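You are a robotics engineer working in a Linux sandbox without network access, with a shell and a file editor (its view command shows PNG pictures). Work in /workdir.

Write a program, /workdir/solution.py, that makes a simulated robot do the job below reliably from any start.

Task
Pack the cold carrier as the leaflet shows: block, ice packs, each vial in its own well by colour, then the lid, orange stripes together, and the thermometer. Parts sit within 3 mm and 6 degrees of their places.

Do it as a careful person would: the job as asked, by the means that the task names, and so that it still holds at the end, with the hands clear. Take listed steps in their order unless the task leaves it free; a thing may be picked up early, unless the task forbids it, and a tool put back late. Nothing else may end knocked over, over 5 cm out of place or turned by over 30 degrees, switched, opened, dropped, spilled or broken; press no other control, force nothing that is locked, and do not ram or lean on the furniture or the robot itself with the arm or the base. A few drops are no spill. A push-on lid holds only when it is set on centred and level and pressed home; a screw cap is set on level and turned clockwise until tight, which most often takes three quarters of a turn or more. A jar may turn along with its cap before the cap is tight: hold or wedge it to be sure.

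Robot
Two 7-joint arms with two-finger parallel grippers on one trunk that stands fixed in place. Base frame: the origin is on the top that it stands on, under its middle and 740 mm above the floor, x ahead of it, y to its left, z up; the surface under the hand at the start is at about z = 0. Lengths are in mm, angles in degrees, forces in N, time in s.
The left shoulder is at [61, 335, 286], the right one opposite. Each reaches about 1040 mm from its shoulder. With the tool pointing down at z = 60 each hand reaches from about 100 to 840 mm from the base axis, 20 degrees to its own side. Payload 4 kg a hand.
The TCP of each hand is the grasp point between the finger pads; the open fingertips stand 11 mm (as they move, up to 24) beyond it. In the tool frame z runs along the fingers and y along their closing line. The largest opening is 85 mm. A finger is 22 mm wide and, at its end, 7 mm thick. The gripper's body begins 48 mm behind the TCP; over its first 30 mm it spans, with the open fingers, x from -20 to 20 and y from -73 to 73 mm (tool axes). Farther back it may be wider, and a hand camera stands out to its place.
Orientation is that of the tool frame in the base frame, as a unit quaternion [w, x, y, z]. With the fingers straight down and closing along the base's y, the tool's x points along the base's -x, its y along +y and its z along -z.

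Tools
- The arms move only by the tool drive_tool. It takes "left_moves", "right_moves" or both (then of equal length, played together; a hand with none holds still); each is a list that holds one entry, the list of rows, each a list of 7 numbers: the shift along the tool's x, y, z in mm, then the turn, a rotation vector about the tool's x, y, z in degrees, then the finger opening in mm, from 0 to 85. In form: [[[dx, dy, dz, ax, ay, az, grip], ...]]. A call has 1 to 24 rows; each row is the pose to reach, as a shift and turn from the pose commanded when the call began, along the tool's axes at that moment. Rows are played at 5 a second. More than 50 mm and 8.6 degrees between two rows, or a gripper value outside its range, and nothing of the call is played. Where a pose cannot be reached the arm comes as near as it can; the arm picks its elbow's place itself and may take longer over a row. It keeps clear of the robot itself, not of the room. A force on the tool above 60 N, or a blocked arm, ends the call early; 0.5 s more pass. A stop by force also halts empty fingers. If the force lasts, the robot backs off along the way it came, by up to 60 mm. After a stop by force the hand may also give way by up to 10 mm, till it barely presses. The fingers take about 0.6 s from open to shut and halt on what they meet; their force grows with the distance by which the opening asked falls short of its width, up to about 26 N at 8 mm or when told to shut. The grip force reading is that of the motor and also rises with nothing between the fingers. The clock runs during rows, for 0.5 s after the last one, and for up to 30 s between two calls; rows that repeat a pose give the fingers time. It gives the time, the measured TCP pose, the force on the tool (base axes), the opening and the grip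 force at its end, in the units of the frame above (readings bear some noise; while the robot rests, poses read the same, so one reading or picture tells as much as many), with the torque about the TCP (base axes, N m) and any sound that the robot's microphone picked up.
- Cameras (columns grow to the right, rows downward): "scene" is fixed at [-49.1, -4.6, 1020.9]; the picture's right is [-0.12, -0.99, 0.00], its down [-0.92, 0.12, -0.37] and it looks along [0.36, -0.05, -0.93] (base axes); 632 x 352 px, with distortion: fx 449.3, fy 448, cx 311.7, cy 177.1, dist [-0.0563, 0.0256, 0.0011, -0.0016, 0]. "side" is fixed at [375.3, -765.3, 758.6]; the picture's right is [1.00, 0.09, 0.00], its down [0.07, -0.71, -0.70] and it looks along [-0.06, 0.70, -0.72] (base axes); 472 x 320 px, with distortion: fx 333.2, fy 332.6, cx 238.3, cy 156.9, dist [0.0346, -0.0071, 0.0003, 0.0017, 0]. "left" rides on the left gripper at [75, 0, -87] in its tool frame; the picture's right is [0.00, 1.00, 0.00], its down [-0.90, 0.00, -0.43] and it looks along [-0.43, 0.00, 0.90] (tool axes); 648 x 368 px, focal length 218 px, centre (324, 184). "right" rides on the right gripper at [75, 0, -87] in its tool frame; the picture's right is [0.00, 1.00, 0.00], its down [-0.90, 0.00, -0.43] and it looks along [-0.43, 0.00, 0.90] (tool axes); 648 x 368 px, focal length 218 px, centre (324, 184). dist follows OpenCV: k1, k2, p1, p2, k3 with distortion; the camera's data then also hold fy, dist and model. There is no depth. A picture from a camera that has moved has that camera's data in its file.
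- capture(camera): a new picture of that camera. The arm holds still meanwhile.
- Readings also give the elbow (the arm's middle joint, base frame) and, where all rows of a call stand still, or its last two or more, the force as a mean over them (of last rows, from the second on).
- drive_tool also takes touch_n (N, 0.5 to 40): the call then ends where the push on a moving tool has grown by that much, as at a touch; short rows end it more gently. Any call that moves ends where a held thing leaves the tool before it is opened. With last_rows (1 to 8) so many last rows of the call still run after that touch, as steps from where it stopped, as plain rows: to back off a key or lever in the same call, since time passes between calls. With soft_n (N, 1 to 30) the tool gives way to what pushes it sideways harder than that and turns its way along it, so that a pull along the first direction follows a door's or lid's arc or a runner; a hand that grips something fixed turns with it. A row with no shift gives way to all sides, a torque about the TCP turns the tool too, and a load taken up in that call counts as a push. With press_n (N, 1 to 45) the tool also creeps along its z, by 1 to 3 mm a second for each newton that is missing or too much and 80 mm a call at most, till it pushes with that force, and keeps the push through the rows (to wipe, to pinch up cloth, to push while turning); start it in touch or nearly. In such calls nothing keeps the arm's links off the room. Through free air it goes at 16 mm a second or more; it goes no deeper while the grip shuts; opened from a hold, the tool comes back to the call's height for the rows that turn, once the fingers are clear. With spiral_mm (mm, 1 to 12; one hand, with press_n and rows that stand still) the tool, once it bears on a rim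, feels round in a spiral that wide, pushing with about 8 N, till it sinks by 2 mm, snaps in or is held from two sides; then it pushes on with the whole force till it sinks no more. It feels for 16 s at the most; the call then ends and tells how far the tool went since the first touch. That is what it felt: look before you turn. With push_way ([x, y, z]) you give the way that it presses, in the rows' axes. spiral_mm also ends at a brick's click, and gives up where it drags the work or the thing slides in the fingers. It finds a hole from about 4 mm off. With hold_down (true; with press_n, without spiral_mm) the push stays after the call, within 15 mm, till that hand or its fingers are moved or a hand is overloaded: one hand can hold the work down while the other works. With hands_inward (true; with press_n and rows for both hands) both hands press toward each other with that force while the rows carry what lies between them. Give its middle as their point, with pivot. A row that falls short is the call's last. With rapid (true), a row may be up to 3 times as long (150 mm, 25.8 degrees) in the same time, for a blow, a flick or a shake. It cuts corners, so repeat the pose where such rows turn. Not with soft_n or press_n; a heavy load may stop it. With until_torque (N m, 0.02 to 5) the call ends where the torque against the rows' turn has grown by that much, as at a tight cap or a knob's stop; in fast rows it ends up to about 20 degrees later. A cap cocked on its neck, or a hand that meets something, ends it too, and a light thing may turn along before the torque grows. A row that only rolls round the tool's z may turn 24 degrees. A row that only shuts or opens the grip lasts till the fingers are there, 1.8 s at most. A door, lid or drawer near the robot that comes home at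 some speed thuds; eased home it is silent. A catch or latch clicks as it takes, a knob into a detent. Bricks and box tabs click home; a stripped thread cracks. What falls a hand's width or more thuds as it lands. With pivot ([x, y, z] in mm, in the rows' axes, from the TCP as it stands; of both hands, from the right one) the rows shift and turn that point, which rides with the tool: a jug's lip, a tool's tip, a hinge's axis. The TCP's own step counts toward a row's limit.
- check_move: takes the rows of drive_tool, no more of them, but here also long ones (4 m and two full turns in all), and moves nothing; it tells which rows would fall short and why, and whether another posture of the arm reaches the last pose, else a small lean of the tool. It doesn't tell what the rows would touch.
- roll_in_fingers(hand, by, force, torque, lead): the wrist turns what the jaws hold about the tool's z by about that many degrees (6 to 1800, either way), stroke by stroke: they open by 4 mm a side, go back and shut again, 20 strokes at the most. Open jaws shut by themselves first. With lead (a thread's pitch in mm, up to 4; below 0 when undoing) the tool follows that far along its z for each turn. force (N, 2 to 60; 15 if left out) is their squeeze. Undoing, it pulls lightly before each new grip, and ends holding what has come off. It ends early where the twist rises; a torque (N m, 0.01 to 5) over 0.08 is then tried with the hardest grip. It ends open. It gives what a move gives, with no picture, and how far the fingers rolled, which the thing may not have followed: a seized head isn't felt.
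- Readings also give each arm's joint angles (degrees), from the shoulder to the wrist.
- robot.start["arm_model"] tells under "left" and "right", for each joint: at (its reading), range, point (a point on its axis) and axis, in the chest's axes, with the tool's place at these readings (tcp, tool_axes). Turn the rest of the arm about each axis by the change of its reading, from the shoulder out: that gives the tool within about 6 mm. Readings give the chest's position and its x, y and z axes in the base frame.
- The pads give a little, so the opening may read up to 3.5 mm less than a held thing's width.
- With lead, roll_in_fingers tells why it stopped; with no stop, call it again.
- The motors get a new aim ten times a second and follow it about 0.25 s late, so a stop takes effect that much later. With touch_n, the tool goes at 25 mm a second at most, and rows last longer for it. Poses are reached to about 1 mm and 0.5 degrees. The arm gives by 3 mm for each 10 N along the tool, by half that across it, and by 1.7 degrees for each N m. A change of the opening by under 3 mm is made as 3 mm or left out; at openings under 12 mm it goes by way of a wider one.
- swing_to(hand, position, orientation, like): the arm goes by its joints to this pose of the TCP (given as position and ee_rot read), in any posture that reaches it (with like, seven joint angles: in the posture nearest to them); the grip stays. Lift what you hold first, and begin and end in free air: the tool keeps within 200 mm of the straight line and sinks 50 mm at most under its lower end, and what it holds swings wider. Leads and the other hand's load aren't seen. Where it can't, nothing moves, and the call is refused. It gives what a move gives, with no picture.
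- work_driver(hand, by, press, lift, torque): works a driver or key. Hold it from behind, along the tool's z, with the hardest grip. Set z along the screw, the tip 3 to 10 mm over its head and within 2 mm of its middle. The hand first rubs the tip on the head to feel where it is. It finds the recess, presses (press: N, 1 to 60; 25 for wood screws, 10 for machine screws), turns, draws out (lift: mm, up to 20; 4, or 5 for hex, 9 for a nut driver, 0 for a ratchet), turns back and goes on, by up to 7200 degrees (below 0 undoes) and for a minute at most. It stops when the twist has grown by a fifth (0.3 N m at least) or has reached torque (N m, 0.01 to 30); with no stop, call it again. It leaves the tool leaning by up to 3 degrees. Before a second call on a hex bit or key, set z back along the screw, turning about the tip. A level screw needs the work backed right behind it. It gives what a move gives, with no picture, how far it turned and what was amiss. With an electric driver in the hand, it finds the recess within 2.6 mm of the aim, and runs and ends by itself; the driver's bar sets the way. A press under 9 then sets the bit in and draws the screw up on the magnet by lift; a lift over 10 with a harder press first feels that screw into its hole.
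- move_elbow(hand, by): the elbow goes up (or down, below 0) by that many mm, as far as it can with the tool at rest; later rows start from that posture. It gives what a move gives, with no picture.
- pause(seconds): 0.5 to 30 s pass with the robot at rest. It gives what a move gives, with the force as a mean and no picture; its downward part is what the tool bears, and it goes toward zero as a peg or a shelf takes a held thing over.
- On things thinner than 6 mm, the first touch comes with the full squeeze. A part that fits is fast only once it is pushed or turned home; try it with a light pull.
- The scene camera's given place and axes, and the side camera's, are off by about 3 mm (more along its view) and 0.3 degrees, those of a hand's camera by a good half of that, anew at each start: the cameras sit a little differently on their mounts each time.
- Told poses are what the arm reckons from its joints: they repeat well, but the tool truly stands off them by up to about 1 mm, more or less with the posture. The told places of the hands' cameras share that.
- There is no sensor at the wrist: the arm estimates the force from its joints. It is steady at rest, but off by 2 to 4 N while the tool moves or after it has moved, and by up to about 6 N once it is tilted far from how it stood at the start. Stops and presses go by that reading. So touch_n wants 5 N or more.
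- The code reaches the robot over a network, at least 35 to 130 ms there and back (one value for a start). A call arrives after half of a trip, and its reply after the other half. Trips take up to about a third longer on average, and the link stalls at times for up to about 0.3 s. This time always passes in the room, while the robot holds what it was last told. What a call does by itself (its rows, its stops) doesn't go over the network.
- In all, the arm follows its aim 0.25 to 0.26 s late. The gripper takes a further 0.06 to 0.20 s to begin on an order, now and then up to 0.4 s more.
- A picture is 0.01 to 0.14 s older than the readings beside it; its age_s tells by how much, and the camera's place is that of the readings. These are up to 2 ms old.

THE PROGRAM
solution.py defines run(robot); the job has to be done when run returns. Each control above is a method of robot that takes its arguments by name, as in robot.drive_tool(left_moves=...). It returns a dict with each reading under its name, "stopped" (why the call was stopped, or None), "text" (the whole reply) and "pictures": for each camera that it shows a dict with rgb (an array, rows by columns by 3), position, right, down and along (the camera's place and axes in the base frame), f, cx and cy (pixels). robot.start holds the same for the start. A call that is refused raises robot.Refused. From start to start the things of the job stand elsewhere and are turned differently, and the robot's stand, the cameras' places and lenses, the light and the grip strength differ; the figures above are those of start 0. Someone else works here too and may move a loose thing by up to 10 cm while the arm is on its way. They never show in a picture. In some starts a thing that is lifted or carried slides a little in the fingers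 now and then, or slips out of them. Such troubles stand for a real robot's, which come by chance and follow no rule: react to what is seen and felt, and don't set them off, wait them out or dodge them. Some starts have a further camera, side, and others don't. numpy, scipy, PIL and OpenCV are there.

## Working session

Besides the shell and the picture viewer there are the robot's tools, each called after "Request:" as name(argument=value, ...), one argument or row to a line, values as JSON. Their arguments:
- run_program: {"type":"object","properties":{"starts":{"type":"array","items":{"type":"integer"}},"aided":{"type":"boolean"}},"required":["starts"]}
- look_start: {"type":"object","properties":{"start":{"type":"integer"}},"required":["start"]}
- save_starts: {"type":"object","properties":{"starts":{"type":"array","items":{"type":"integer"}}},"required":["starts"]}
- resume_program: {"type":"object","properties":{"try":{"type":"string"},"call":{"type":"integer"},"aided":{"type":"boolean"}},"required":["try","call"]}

Start 0 reads:
time_s: 0.0
left_position: [443.1, 121.1, 308.1]
left_ee_rot: [0.0, 0.0, 1.0, 0.0]
left_ft_force: [0.0, 0.0, 0.0]
left_torque: [0.0, 0.0, 0.0]
left_gripper_width: 85.1
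left_grasp_force: 0.1
left_joint angles: [7.2, 20.8, -30.7, 83.8, 10.7, 78.3, 141.6]
left_elbow: [206.0, 318.0, 680.1]
right_position: [446.3, -310.4, 311.3]
right_ee_rot: [0.0, 0.001, 1.0, 0.0]
right_ft_force: [0.0, 0.0, 0.0]
right_torque: [0.0, 0.0, 0.0]
right_gripper_width: 85.1
right_grasp_force: 0.1
right_joint angles: [-48.6, 37.0, -89.3, 91.5, 37.0, 88.4, 138.2]
right_elbow: [215.1, -524.0, 625.9]
chest position: [-0.1, 0.2, 285.9]
chest axes: [[1.0, 0.0, 0.0], [0.0, 1.0, 0.0], [0.0, 0.0, 1.0]]
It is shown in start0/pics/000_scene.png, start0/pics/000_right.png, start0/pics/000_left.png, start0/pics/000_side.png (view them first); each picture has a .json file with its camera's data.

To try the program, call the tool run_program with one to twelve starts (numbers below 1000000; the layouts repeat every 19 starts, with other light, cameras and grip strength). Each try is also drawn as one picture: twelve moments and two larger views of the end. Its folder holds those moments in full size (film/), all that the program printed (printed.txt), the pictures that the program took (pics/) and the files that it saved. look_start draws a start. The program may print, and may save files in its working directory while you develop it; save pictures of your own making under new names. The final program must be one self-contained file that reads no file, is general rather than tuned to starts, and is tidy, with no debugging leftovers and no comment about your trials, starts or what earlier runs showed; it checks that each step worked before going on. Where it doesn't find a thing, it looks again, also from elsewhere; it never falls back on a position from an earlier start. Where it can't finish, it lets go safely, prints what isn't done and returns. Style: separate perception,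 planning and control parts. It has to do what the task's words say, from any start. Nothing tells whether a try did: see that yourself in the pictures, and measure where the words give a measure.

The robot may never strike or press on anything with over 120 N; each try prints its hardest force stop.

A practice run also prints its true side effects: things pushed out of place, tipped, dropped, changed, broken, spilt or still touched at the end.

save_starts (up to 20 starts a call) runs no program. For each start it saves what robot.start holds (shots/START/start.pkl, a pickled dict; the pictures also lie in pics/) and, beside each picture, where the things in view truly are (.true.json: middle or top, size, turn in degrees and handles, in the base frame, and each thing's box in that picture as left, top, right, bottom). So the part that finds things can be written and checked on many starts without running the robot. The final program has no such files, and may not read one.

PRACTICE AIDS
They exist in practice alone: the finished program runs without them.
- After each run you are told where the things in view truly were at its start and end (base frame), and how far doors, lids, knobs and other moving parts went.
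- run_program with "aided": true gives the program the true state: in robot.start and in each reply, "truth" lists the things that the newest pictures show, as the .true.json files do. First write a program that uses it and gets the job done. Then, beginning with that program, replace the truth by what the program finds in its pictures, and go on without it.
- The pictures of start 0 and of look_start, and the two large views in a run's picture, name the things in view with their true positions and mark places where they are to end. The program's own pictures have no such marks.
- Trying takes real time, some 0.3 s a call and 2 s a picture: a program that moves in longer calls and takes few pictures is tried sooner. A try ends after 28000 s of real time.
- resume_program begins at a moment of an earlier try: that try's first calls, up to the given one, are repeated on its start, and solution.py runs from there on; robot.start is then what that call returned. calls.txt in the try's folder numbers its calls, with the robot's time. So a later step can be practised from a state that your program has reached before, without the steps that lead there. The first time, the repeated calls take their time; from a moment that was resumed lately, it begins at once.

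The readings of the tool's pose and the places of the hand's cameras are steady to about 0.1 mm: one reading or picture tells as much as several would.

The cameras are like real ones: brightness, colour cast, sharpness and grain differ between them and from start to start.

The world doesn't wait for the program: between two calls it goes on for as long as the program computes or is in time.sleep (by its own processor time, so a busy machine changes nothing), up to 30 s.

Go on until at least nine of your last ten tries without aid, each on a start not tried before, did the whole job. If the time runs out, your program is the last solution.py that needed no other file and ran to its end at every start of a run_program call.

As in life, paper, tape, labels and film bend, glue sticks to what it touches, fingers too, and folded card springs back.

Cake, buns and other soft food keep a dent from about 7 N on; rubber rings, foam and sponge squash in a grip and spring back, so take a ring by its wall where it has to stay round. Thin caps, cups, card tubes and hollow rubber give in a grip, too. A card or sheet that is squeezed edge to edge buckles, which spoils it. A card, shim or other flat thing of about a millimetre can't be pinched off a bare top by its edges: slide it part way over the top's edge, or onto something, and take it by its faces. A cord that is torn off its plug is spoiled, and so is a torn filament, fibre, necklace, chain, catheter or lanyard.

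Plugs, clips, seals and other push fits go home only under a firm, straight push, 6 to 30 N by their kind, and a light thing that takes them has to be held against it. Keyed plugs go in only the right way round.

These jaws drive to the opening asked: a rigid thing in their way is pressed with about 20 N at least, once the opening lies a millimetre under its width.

```bash
cd /workdir; ls -laR . | head -60; cat start0/pics/*.json; nproc; free -g; python3 -c "import cv2, numpy, scipy, sys; print(cv2.__version__, numpy.__version__, scipy.__version__, sys.version)"; pip list 2>/dev/null
```

```text
.:
total 16
drwxr-xr-x  4 agent agent 4096 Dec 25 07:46 .
drwxr-xr-x 22 root  root  4096 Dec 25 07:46 ..
drwxr-xr-x  2 agent agent 4096 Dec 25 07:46 pics
drwxr-xr-x  3 agent agent 4096 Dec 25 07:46 start0

./pics:
total 8
drwxr-xr-x 2 agent agent 4096 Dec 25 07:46 .
drwxr-xr-x 4 agent agent 4096 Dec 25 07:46 ..

./start0:
total 12
drwxr-xr-x 3 agent agent 4096 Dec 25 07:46 .
drwxr-xr-x 4 agent agent 4096 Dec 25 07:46 ..
drwxr-xr-x 2 agent agent 4096 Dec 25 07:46 pics

./start0/pics:
total 1208
drwxr-xr-x 2 agent agent   4096 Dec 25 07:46 .
drwxr-xr-x 3 agent agent   4096 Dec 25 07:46 ..
-rw-r--r-- 1 agent agent    191 Jan  1  1970 000_left.json
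-rw-r--r-- 1 agent agent 321270 Jan  1  1970 000_left.png
-rw-r--r-- 1 agent agent    190 Jan  1  1970 000_right.json
-rw-r--r-- 1 agent agent 350727 Jan  1  1970 000_right.png
-rw-r--r-- 1 agent agent    275 Jan  1  1970 000_scene.json
-rw-r--r-- 1 agent agent 311871 Jan  1  1970 000_scene.png
-rw-r--r-- 1 agent agent    273 Jan  1  1970 000_side.json
-rw-r--r-- 1 agent agent 217285 Jan  1  1970 000_side.png
{"position": [367.6, 120.9, 395.2], "right": [0.0004, 1.0, 0.0008], "down": [0.9029, -0.0007, 0.4298], "along": [0.4298, 0.0005, -0.9029], "f": 218.3, "cx": 324.0, "cy": 184.0, "age_s": 0.03}{"position": [371.0, -310.1, 398.9], "right": [0.0015, 1.0, 0.0001], "down": [0.9028, -0.0014, 0.43], "along": [0.43, -0.0006, -0.9028], "f": 218.3, "cx": 324.0, "cy": 184.0, "age_s": 0.034}{"position": [-49.1, -4.6, 1020.9], "right": [-0.1249, -0.9922, 0.0], "down": [-0.9231, 0.1162, -0.3665], "along": [0.3637, -0.0458, -0.9304], "f": 449.3, "cx": 311.7, "cy": 177.1, "fy": 448.0, "dist": [-0.0563, 0.0256, 0.0011, -0.0016, 0], "model": "radial", "age_s": 0.028}{"position": [375.3, -765.3, 758.6], "right": [0.9958, 0.0918, 0.0], "down": [0.0657, -0.7125, -0.6986], "along": [-0.0641, 0.6957, -0.7155], "f": 333.2, "cx": 238.3, "cy": 156.9, "fy": 332.6, "dist": [0.0346, -0.0071, 0.0003, 0.0017, 0], "model": "radial", "age_s": 0.034}2
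               total        used        free      shared  buff/cache   available
Mem:               3           0           3           0           0           3
Swap:              0           0           0
4.12.0 2.3.5 1.16.1 3.13.15 (main, Aug  5 2026, 12:25:43) [GCC 15.3.0]
```

View /workdir/start0/pics/000_scene.png

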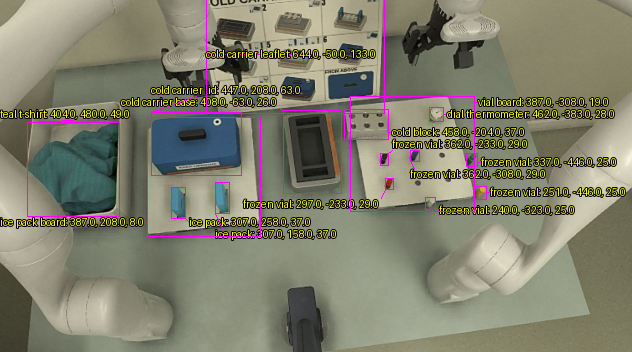

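View /workdir/start0/pics/000_right.png

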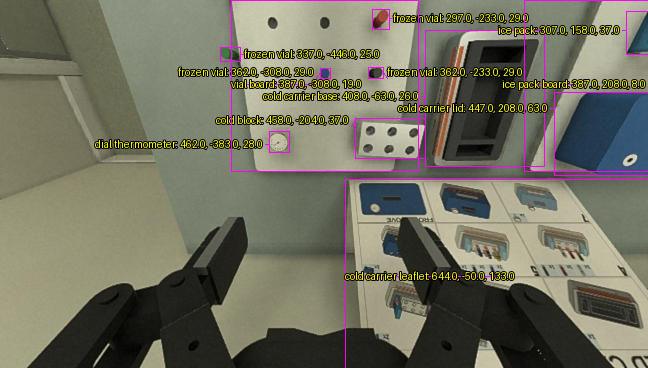

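View /workdir/start0/pics/000_left.png

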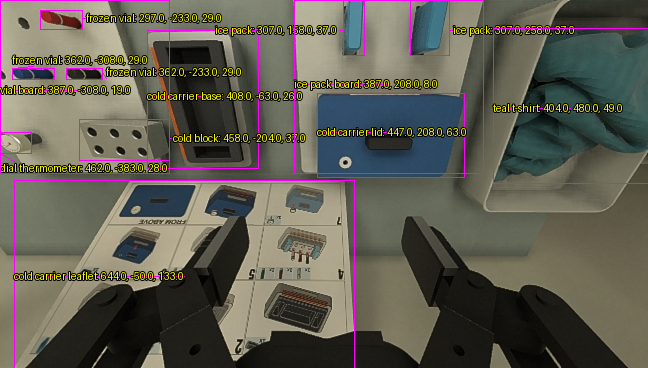

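View /workdir/start0/pics/000_side.png

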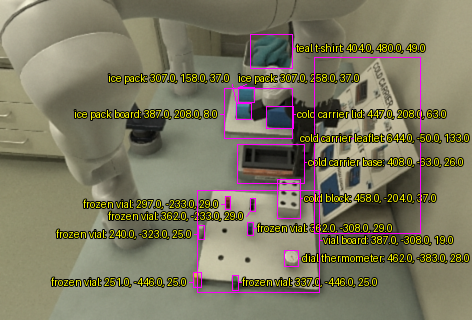

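Request:
save_starts(
  starts=[0,1,2,3,4,5,6,7,8,9,10,11,12,13,14,15,16,17,18],
)

```text
shots/0: start.pkl, pics/000_scene.true.json, pics/000_right.true.json, pics/000_left.true.json, pics/000_side.true.json
shots/1: start.pkl, pics/000_scene.true.json, pics/000_right.true.json, pics/000_left.true.json, pics/000_side.true.json
shots/2: start.pkl, pics/000_scene.true.json, pics/000_right.true.json, pics/000_left.true.json, pics/000_side.true.json
shots/3: start.pkl, pics/000_scene.true.json, pics/000_right.true.json, pics/000_left.true.json, pics/000_side.true.json
shots/4: start.pkl, pics/000_scene.true.json, pics/000_right.true.json, pics/000_left.true.json, pics/000_side.true.json
shots/5: start.pkl, pics/000_scene.true.json, pics/000_right.true.json, pics/000_left.true.json, pics/000_side.true.json
shots/6: start.pkl, pics/000_scene.true.json, pics/000_right.true.json, pics/000_left.true.json, pics/000_side.true.json
shots/7: start.pkl, pics/000_scene.true.json, pics/000_right.true.json, pics/000_left.true.json, pics/000_side.true.json
shots/8: start.pkl, pics/000_scene.true.json, pics/000_right.true.json, pics/000_left.true.json, pics/000_side.true.json
shots/9: start.pkl, pics/000_scene.true.json, pics/000_right.true.json, pics/000_left.true.json, pics/000_side.true.json
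shots/10: start.pkl, pics/000_scene.true.json, pics/000_right.true.json, pics/000_left.true.json, pics/000_side.true.json
shots/11: start.pkl, pics/000_scene.true.json, pics/000_right.true.json, pics/000_left.true.json, pics/000_side.true.json
shots/12: start.pkl, pics/000_scene.true.json, pics/000_right.true.json, pics/000_left.true.json, pics/000_side.true.json
shots/13: start.pkl, pics/000_scene.true.json, pics/000_right.true.json, pics/000_left.true.json, pics/000_side.true.json
shots/14: start.pkl, pics/000_scene.true.json, pics/000_right.true.json, pics/000_left.true.json, pics/000_side.true.json
shots/15: start.pkl, pics/000_scene.true.json, pics/000_right.true.json, pics/000_left.true.json, pics/000_side.true.json
shots/16: start.pkl, pics/000_scene.true.json, pics/000_right.true.json, pics/000_left.true.json, pics/000_side.true.json
shots/17: start.pkl, pics/000_scene.true.json, pics/000_right.true.json, pics/000_left.true.json, pics/000_side.true.json
shots/18: start.pkl, pics/000_scene.true.json, pics/000_right.true.json, pics/000_left.true.json, pics/000_side.true.json
```

```bash
cd /workdir; ls -R shots/0; cat shots/0/pics/000_scene.true.json; echo; python3 -c "
import pickle
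d=pickle.load(open('shots/0/start.pkl','rb'))
def sh(d,i=0):
    for k,v in d.items():
        if isinstance(v,dict):
            print(' '*i,k); sh(v,i+2)
        elif hasattr(v,'shape'): print(' '*i,k,v.shape)
        else: print(' '*i,k,repr(v))
sh(d)
"
```

```text
shots/0:
pics
start.pkl

shots/0/pics:
000_left.json
000_left.png
000_left.true.json
000_right.json
000_right.png
000_right.true.json
000_scene.json
000_scene.png
000_scene.true.json
000_side.json
000_side.png
000_side.true.json
{"time_s": 0.0, "things": [{"name": "cold carrier base", "centre": [408.0, -63.0, 26.0], "size": [196.0, 116.0, 52.0], "yaw": 1.0, "tilt": 0, "foot_top_z": [0.0, 52.0], "box": [283, 110, 341, 193]}, {"name": "cold block", "centre": [458.0, -204.0, 37.0], "size": [98.0, 54.0, 42.0], "yaw": 87.0, "tilt": 0, "foot_top_z": [16.0, 58.0], "box": [344, 109, 388, 139]}, {"name": "cold carrier lid", "centre": [447.0, 208.0, 63.0], "size": [196.0, 116.0, 94.0], "yaw": -90.0, "tilt": 0, "foot_top_z": [16.0, 110.0], "box": [151, 112, 241, 175]}, {"name": "frozen vial", "centre": [362.0, -233.0, 29.0], "size": [13.0, 13.0, 50.0], "yaw": -90.0, "tilt": 0, "foot_top_z": [4.0, 54.0], "box": [380, 153, 388, 165]}, {"name": "frozen vial", "centre": [362.0, -308.0, 29.0], "size": [13.0, 13.0, 50.0], "yaw": -90.0, "tilt": 0, "foot_top_z": [4.0, 54.0], "box": [410, 150, 419, 161]}, {"name": "frozen vial", "centre": [337.0, -446.0, 25.0], "size": [13.0, 13.0, 50.0], "yaw": 2.0, "tilt": 0, "foot_top_z": [0.0, 50.0], "box": [466, 153, 477, 166]}, {"name": "frozen vial", "centre": [297.0, -233.0, 29.0], "size": [13.0, 13.0, 50.0], "yaw": -90.0, "tilt": 0, "foot_top_z": [4.0, 54.0], "box": [385, 178, 393, 189]}, {"name": "frozen vial", "centre": [240.0, -323.0, 25.0], "size": [13.0, 13.0, 50.0], "yaw": 106.0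, "tilt": 0, "foot_top_z": [0.0, 50.0], "box": [425, 197, 435, 209]}, {"name": "frozen vial", "centre": [251.0, -446.0, 25.0], "size": [13.0, 13.0, 50.0], "yaw": -2.0, "tilt": 0, "foot_top_z": [0.0, 50.0], "box": [473, 186, 486, 199]}, {"name": "ice pack", "centre": [307.0, 258.0, 37.0], "size": [18.0, 56.0, 66.0], "yaw": -90.0, "tilt": 0, "foot_top_z": [4.0, 70.0], "box": [171, 187, 185, 218]}, {"name": "ice pack", "centre": [307.0, 158.0, 37.0], "size": [18.0, 56.0, 66.0], "yaw": -90.0, "tilt": 0, "foot_top_z": [4.0, 70.0], "box": [215, 182, 229, 213]}, {"name": "dial thermometer", "centre": [462.0, -383.0, 28.0], "size": [32.0, 32.0, 48.0], "yaw": -90.0, "tilt": 0, "foot_top_z": [4.0, 52.0], "box": [429, 107, 443, 121]}, {"name": "vial board", "centre": [387.0, -308.0, 19.0], "size": [260.0, 280.0, 38.0], "yaw": -90.0, "tilt": 0, "foot_top_z": [0.0, 38.0], "box": [350, 96, 474, 211]}, {"name": "ice pack board", "centre": [387.0, 208.0, 8.0], "size": [260.0, 280.0, 16.0], "yaw": -90.0, "tilt": 0, "foot_top_z": [0.0, 16.0], "box": [147, 117, 260, 236]}, {"name": "cold carrier leaflet", "centre": [644.0, -50.0, 133.0], "size": [420.0, 193.0, 265.0], "yaw": -90.0, "tilt": 0, "foot_top_z": [0.0, 265.0], "box": [206, -5, 384, 113]}, {"name": "teal t-shirt", "centre": [404.0, 480.0, 49.0], "corners": [[505.0, 565.0, 7.0], [329.0, 543.0, 67.0], [333.0, 391.0, 8.0], [552.0, 415.0, 12.0]], "top_z": 150.0, "own_corners": [[413.0, 387.0, 10.0], [385.0, 490.0, 7.0], [534.0, 399.0, 17.0], [344.0, 412.0, 6.0]], "lies_open": 0.12, "neck": [436.0, 589.0, 10.0], "box": [27, 122, 119, 216]}]}
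 stopped None
 text 'time_s: 0.0\nleft_position: [443.1, 121.1, 308.1]\nleft_ee_rot: [0.0, 0.0, 1.0, 0.0]\nleft_ft_force: [0.0, 0.0, 0.0]\nleft_torque: [0.0, 0.0, 0.0]\nleft_gripper_width: 85.1\nleft_grasp_force: 0.1\nleft_joint angles: [7.2, 20.8, -30.7, 83.8, 10.7, 78.3, 141.6]\nleft_elbow: [206.0, 318.0, 680.1]\nright_position: [446.3, -310.4, 311.3]\nright_ee_rot: [0.0, 0.001, 1.0, 0.0]\nright_ft_force: [0.0, 0.0, 0.0]\nright_torque: [0.0, 0.0, 0.0]\nright_gripper_width: 85.1\nright_grasp_force: 0.1\nright_joint angles: [-48.6, 37.0, -89.3, 91.5, 37.0, 88.4, 138.2]\nright_elbow: [215.1, -524.0, 625.9]\nchest position: [-0.1, 0.2, 285.9]\nchest axes: [[1.0, 0.0, 0.0], [0.0, 1.0, 0.0], [0.0, 0.0, 1.0]]'
 time_s 0.0
 left_position [443.1, 121.1, 308.1]
 left_ee_rot [0.0, 0.0, 1.0, 0.0]
 left_ft_force [0.0, 0.0, 0.0]
 left_torque [0.0, 0.0, 0.0]
 left_gripper_width 85.1
 left_grasp_force 0.1
 left_joint angles [7.2, 20.8, -30.7, 83.8, 10.7, 78.3, 141.6]
 left_elbow [206.0, 318.0, 680.1]
 right_position [446.3, -310.4, 311.3]
 right_ee_rot [0.0, 0.001, 1.0, 0.0]
 right_ft_force [0.0, 0.0, 0.0]
 right_torque [0.0, 0.0, 0.0]
 right_gripper_width 85.1
 right_grasp_force 0.1
 right_joint angles [-48.6, 37.0, -89.3, 91.5, 37.0, 88.4, 138.2]
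 right_elbow [215.1, -524.0, 625.9]
 chest position [-0.1, 0.2, 285.9]
 chest axes [[1.0, 0.0, 0.0], [0.0, 1.0, 0.0], [0.0, 0.0, 1.0]]
 pictures
   scene
     position (3,)
     right (3,)
     down (3,)
     along (3,)
     f 449.3
     cx 311.7
     cy 177.1
     fy 448.0
     dist (5,)
     model 'radial'
     age_s 0.028
     rgb (352, 632, 3)
   right
     position (3,)
     right (3,)
     down (3,)
     along (3,)
     f 218.3
     cx 324.0
     cy 184.0
     age_s 0.034
     rgb (368, 648, 3)
   left
     position (3,)
     right (3,)
     down (3,)
     along (3,)
     f 218.3
     cx 324.0
     cy 184.0
     age_s 0.03
     rgb (368, 648, 3)
   side
     position (3,)
     right (3,)
     down (3,)
     along (3,)
     f 333.2
     cx 238.3
     cy 156.9
     fy 332.6
     dist (5,)
     model 'radial'
     age_s 0.034
     rgb (320, 472, 3)
 arm_model
   left
     at [7.19, 20.8, -30.75, 83.81, 10.69, 78.32, 141.56]
     range [[-175.0, 175.0], [-126.0, 126.0], [-175.0, 175.0], [2.0, 145.0], [-175.0, 175.0], [-117.0, 117.0], [-175.0, 175.0]]
     point [[60.0, 330.0, -128.3], [60.7, 335.3, 0.0], [135.6, 332.3, 196.7], [206.0, 317.9, 394.5], [362.1, 185.9, 353.5], [443.3, 121.3, 332.0], [443.1, 121.2, 164.5]]
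     axis [[0.0, 0.0, -1.0], [0.1251, 0.9921, 0.0], [0.3523, -0.0444, 0.9348], [0.5817, 0.7929, -0.1816], [0.7668, -0.609, -0.2026], [0.6219, 0.7831, 0.0001], [-0.0001, 0.0002, -1.0]]
     slides [False, False, False, False, False, False, False]
     tcp [443.1, 121.2, 22.5]
     tool_axes [[-1.0, 0.0002, 0.0001], [0.0002, 1.0, 0.0002], [-0.0001, 0.0002, -1.0]]
   right
     at [-48.56, 36.99, -89.3, 91.49, 37.03, 88.38, 138.16]
     range [[-175.0, 175.0], [-126.0, 126.0], [-175.0, 175.0], [2.0, 145.0], [-175.0, 175.0], [-117.0, 117.0], [-175.0, 175.0]]
     point [[60.0, -330.0, -128.3], [56.0, -333.6, 0.0], [135.0, -432.7, 168.1], [215.4, -523.7, 340.0], [367.5, -381.0, 337.9], [446.3, -310.3, 335.0], [446.3, -310.2, 167.5]]
     axis [[0.0, 0.0, 1.0], [0.7496, 0.6619, 0.0], [-0.3982, 0.451, -0.7988], [-0.5195, 0.6068, 0.6016], [-0.7454, -0.666, 0.0281], [-0.6662, 0.7457, -0.0005], [-0.0004, 0.0003, 1.0]]
     slides [False, False, False, False, False, False, False]
     tcp [446.3, -310.3, 25.5]
     tool_axes [[-1.0, 0.0011, -0.0004], [0.0011, 1.0, -0.0003], [0.0004, -0.0003, -1.0]]
```

```bash
cd /workdir; mkdir -p dev view; cat > dev/mont.py <<'E'
import sys, cv2, numpy as np
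def mont(files, cols, scale=1.0, out='view/m.png', labels=None):
    ims=[cv2.imread(f) if isinstance(f,str) else f for f in files]
    ims=[cv2.resize(i,None,fx=scale,fy=scale,interpolation=cv2.INTER_CUBIC) for i in ims]
    h=max(i.shape[0] for i in ims); w=max(i.shape[1] for i in ims)
    rows=(len(ims)+cols-1)//cols
    M=np.zeros((rows*h,cols*w,3),np.uint8)
    for k,i in enumerate(ims):
        r,c=divmod(k,cols); M[r*h:r*h+i.shape[0],c*w:c*w+i.shape[1]]=i
        if labels: cv2.putText(M,str(labels[k]),(c*w+4,r*h+16),0,0.55,(0,255,255),2)
    cv2.imwrite(out,M)
if __name__=='__main__':
    mont(sys.argv[4:],int(sys.argv[2]),float(sys.argv[3]),sys.argv[1],[f.split('/')[-1][:-4] for f in sys.argv[4:]])
E
python3 -c "
import sys; sys.path.insert(0,'dev')
from mont import mont
mont([f'shots/{i}/pics/000_scene.png' for i in range(0,9)],3,1,'view/a.png',list(range(0,9)))
mont([f'shots/{i}/pics/000_scene.png' for i in range(9,19)],3,1,'view/b.png',list(range(9,19)))
mont(['shots/0/pics/000_scene.png'],1,3,'view/c.png')
"
```

```text
(no output)
```

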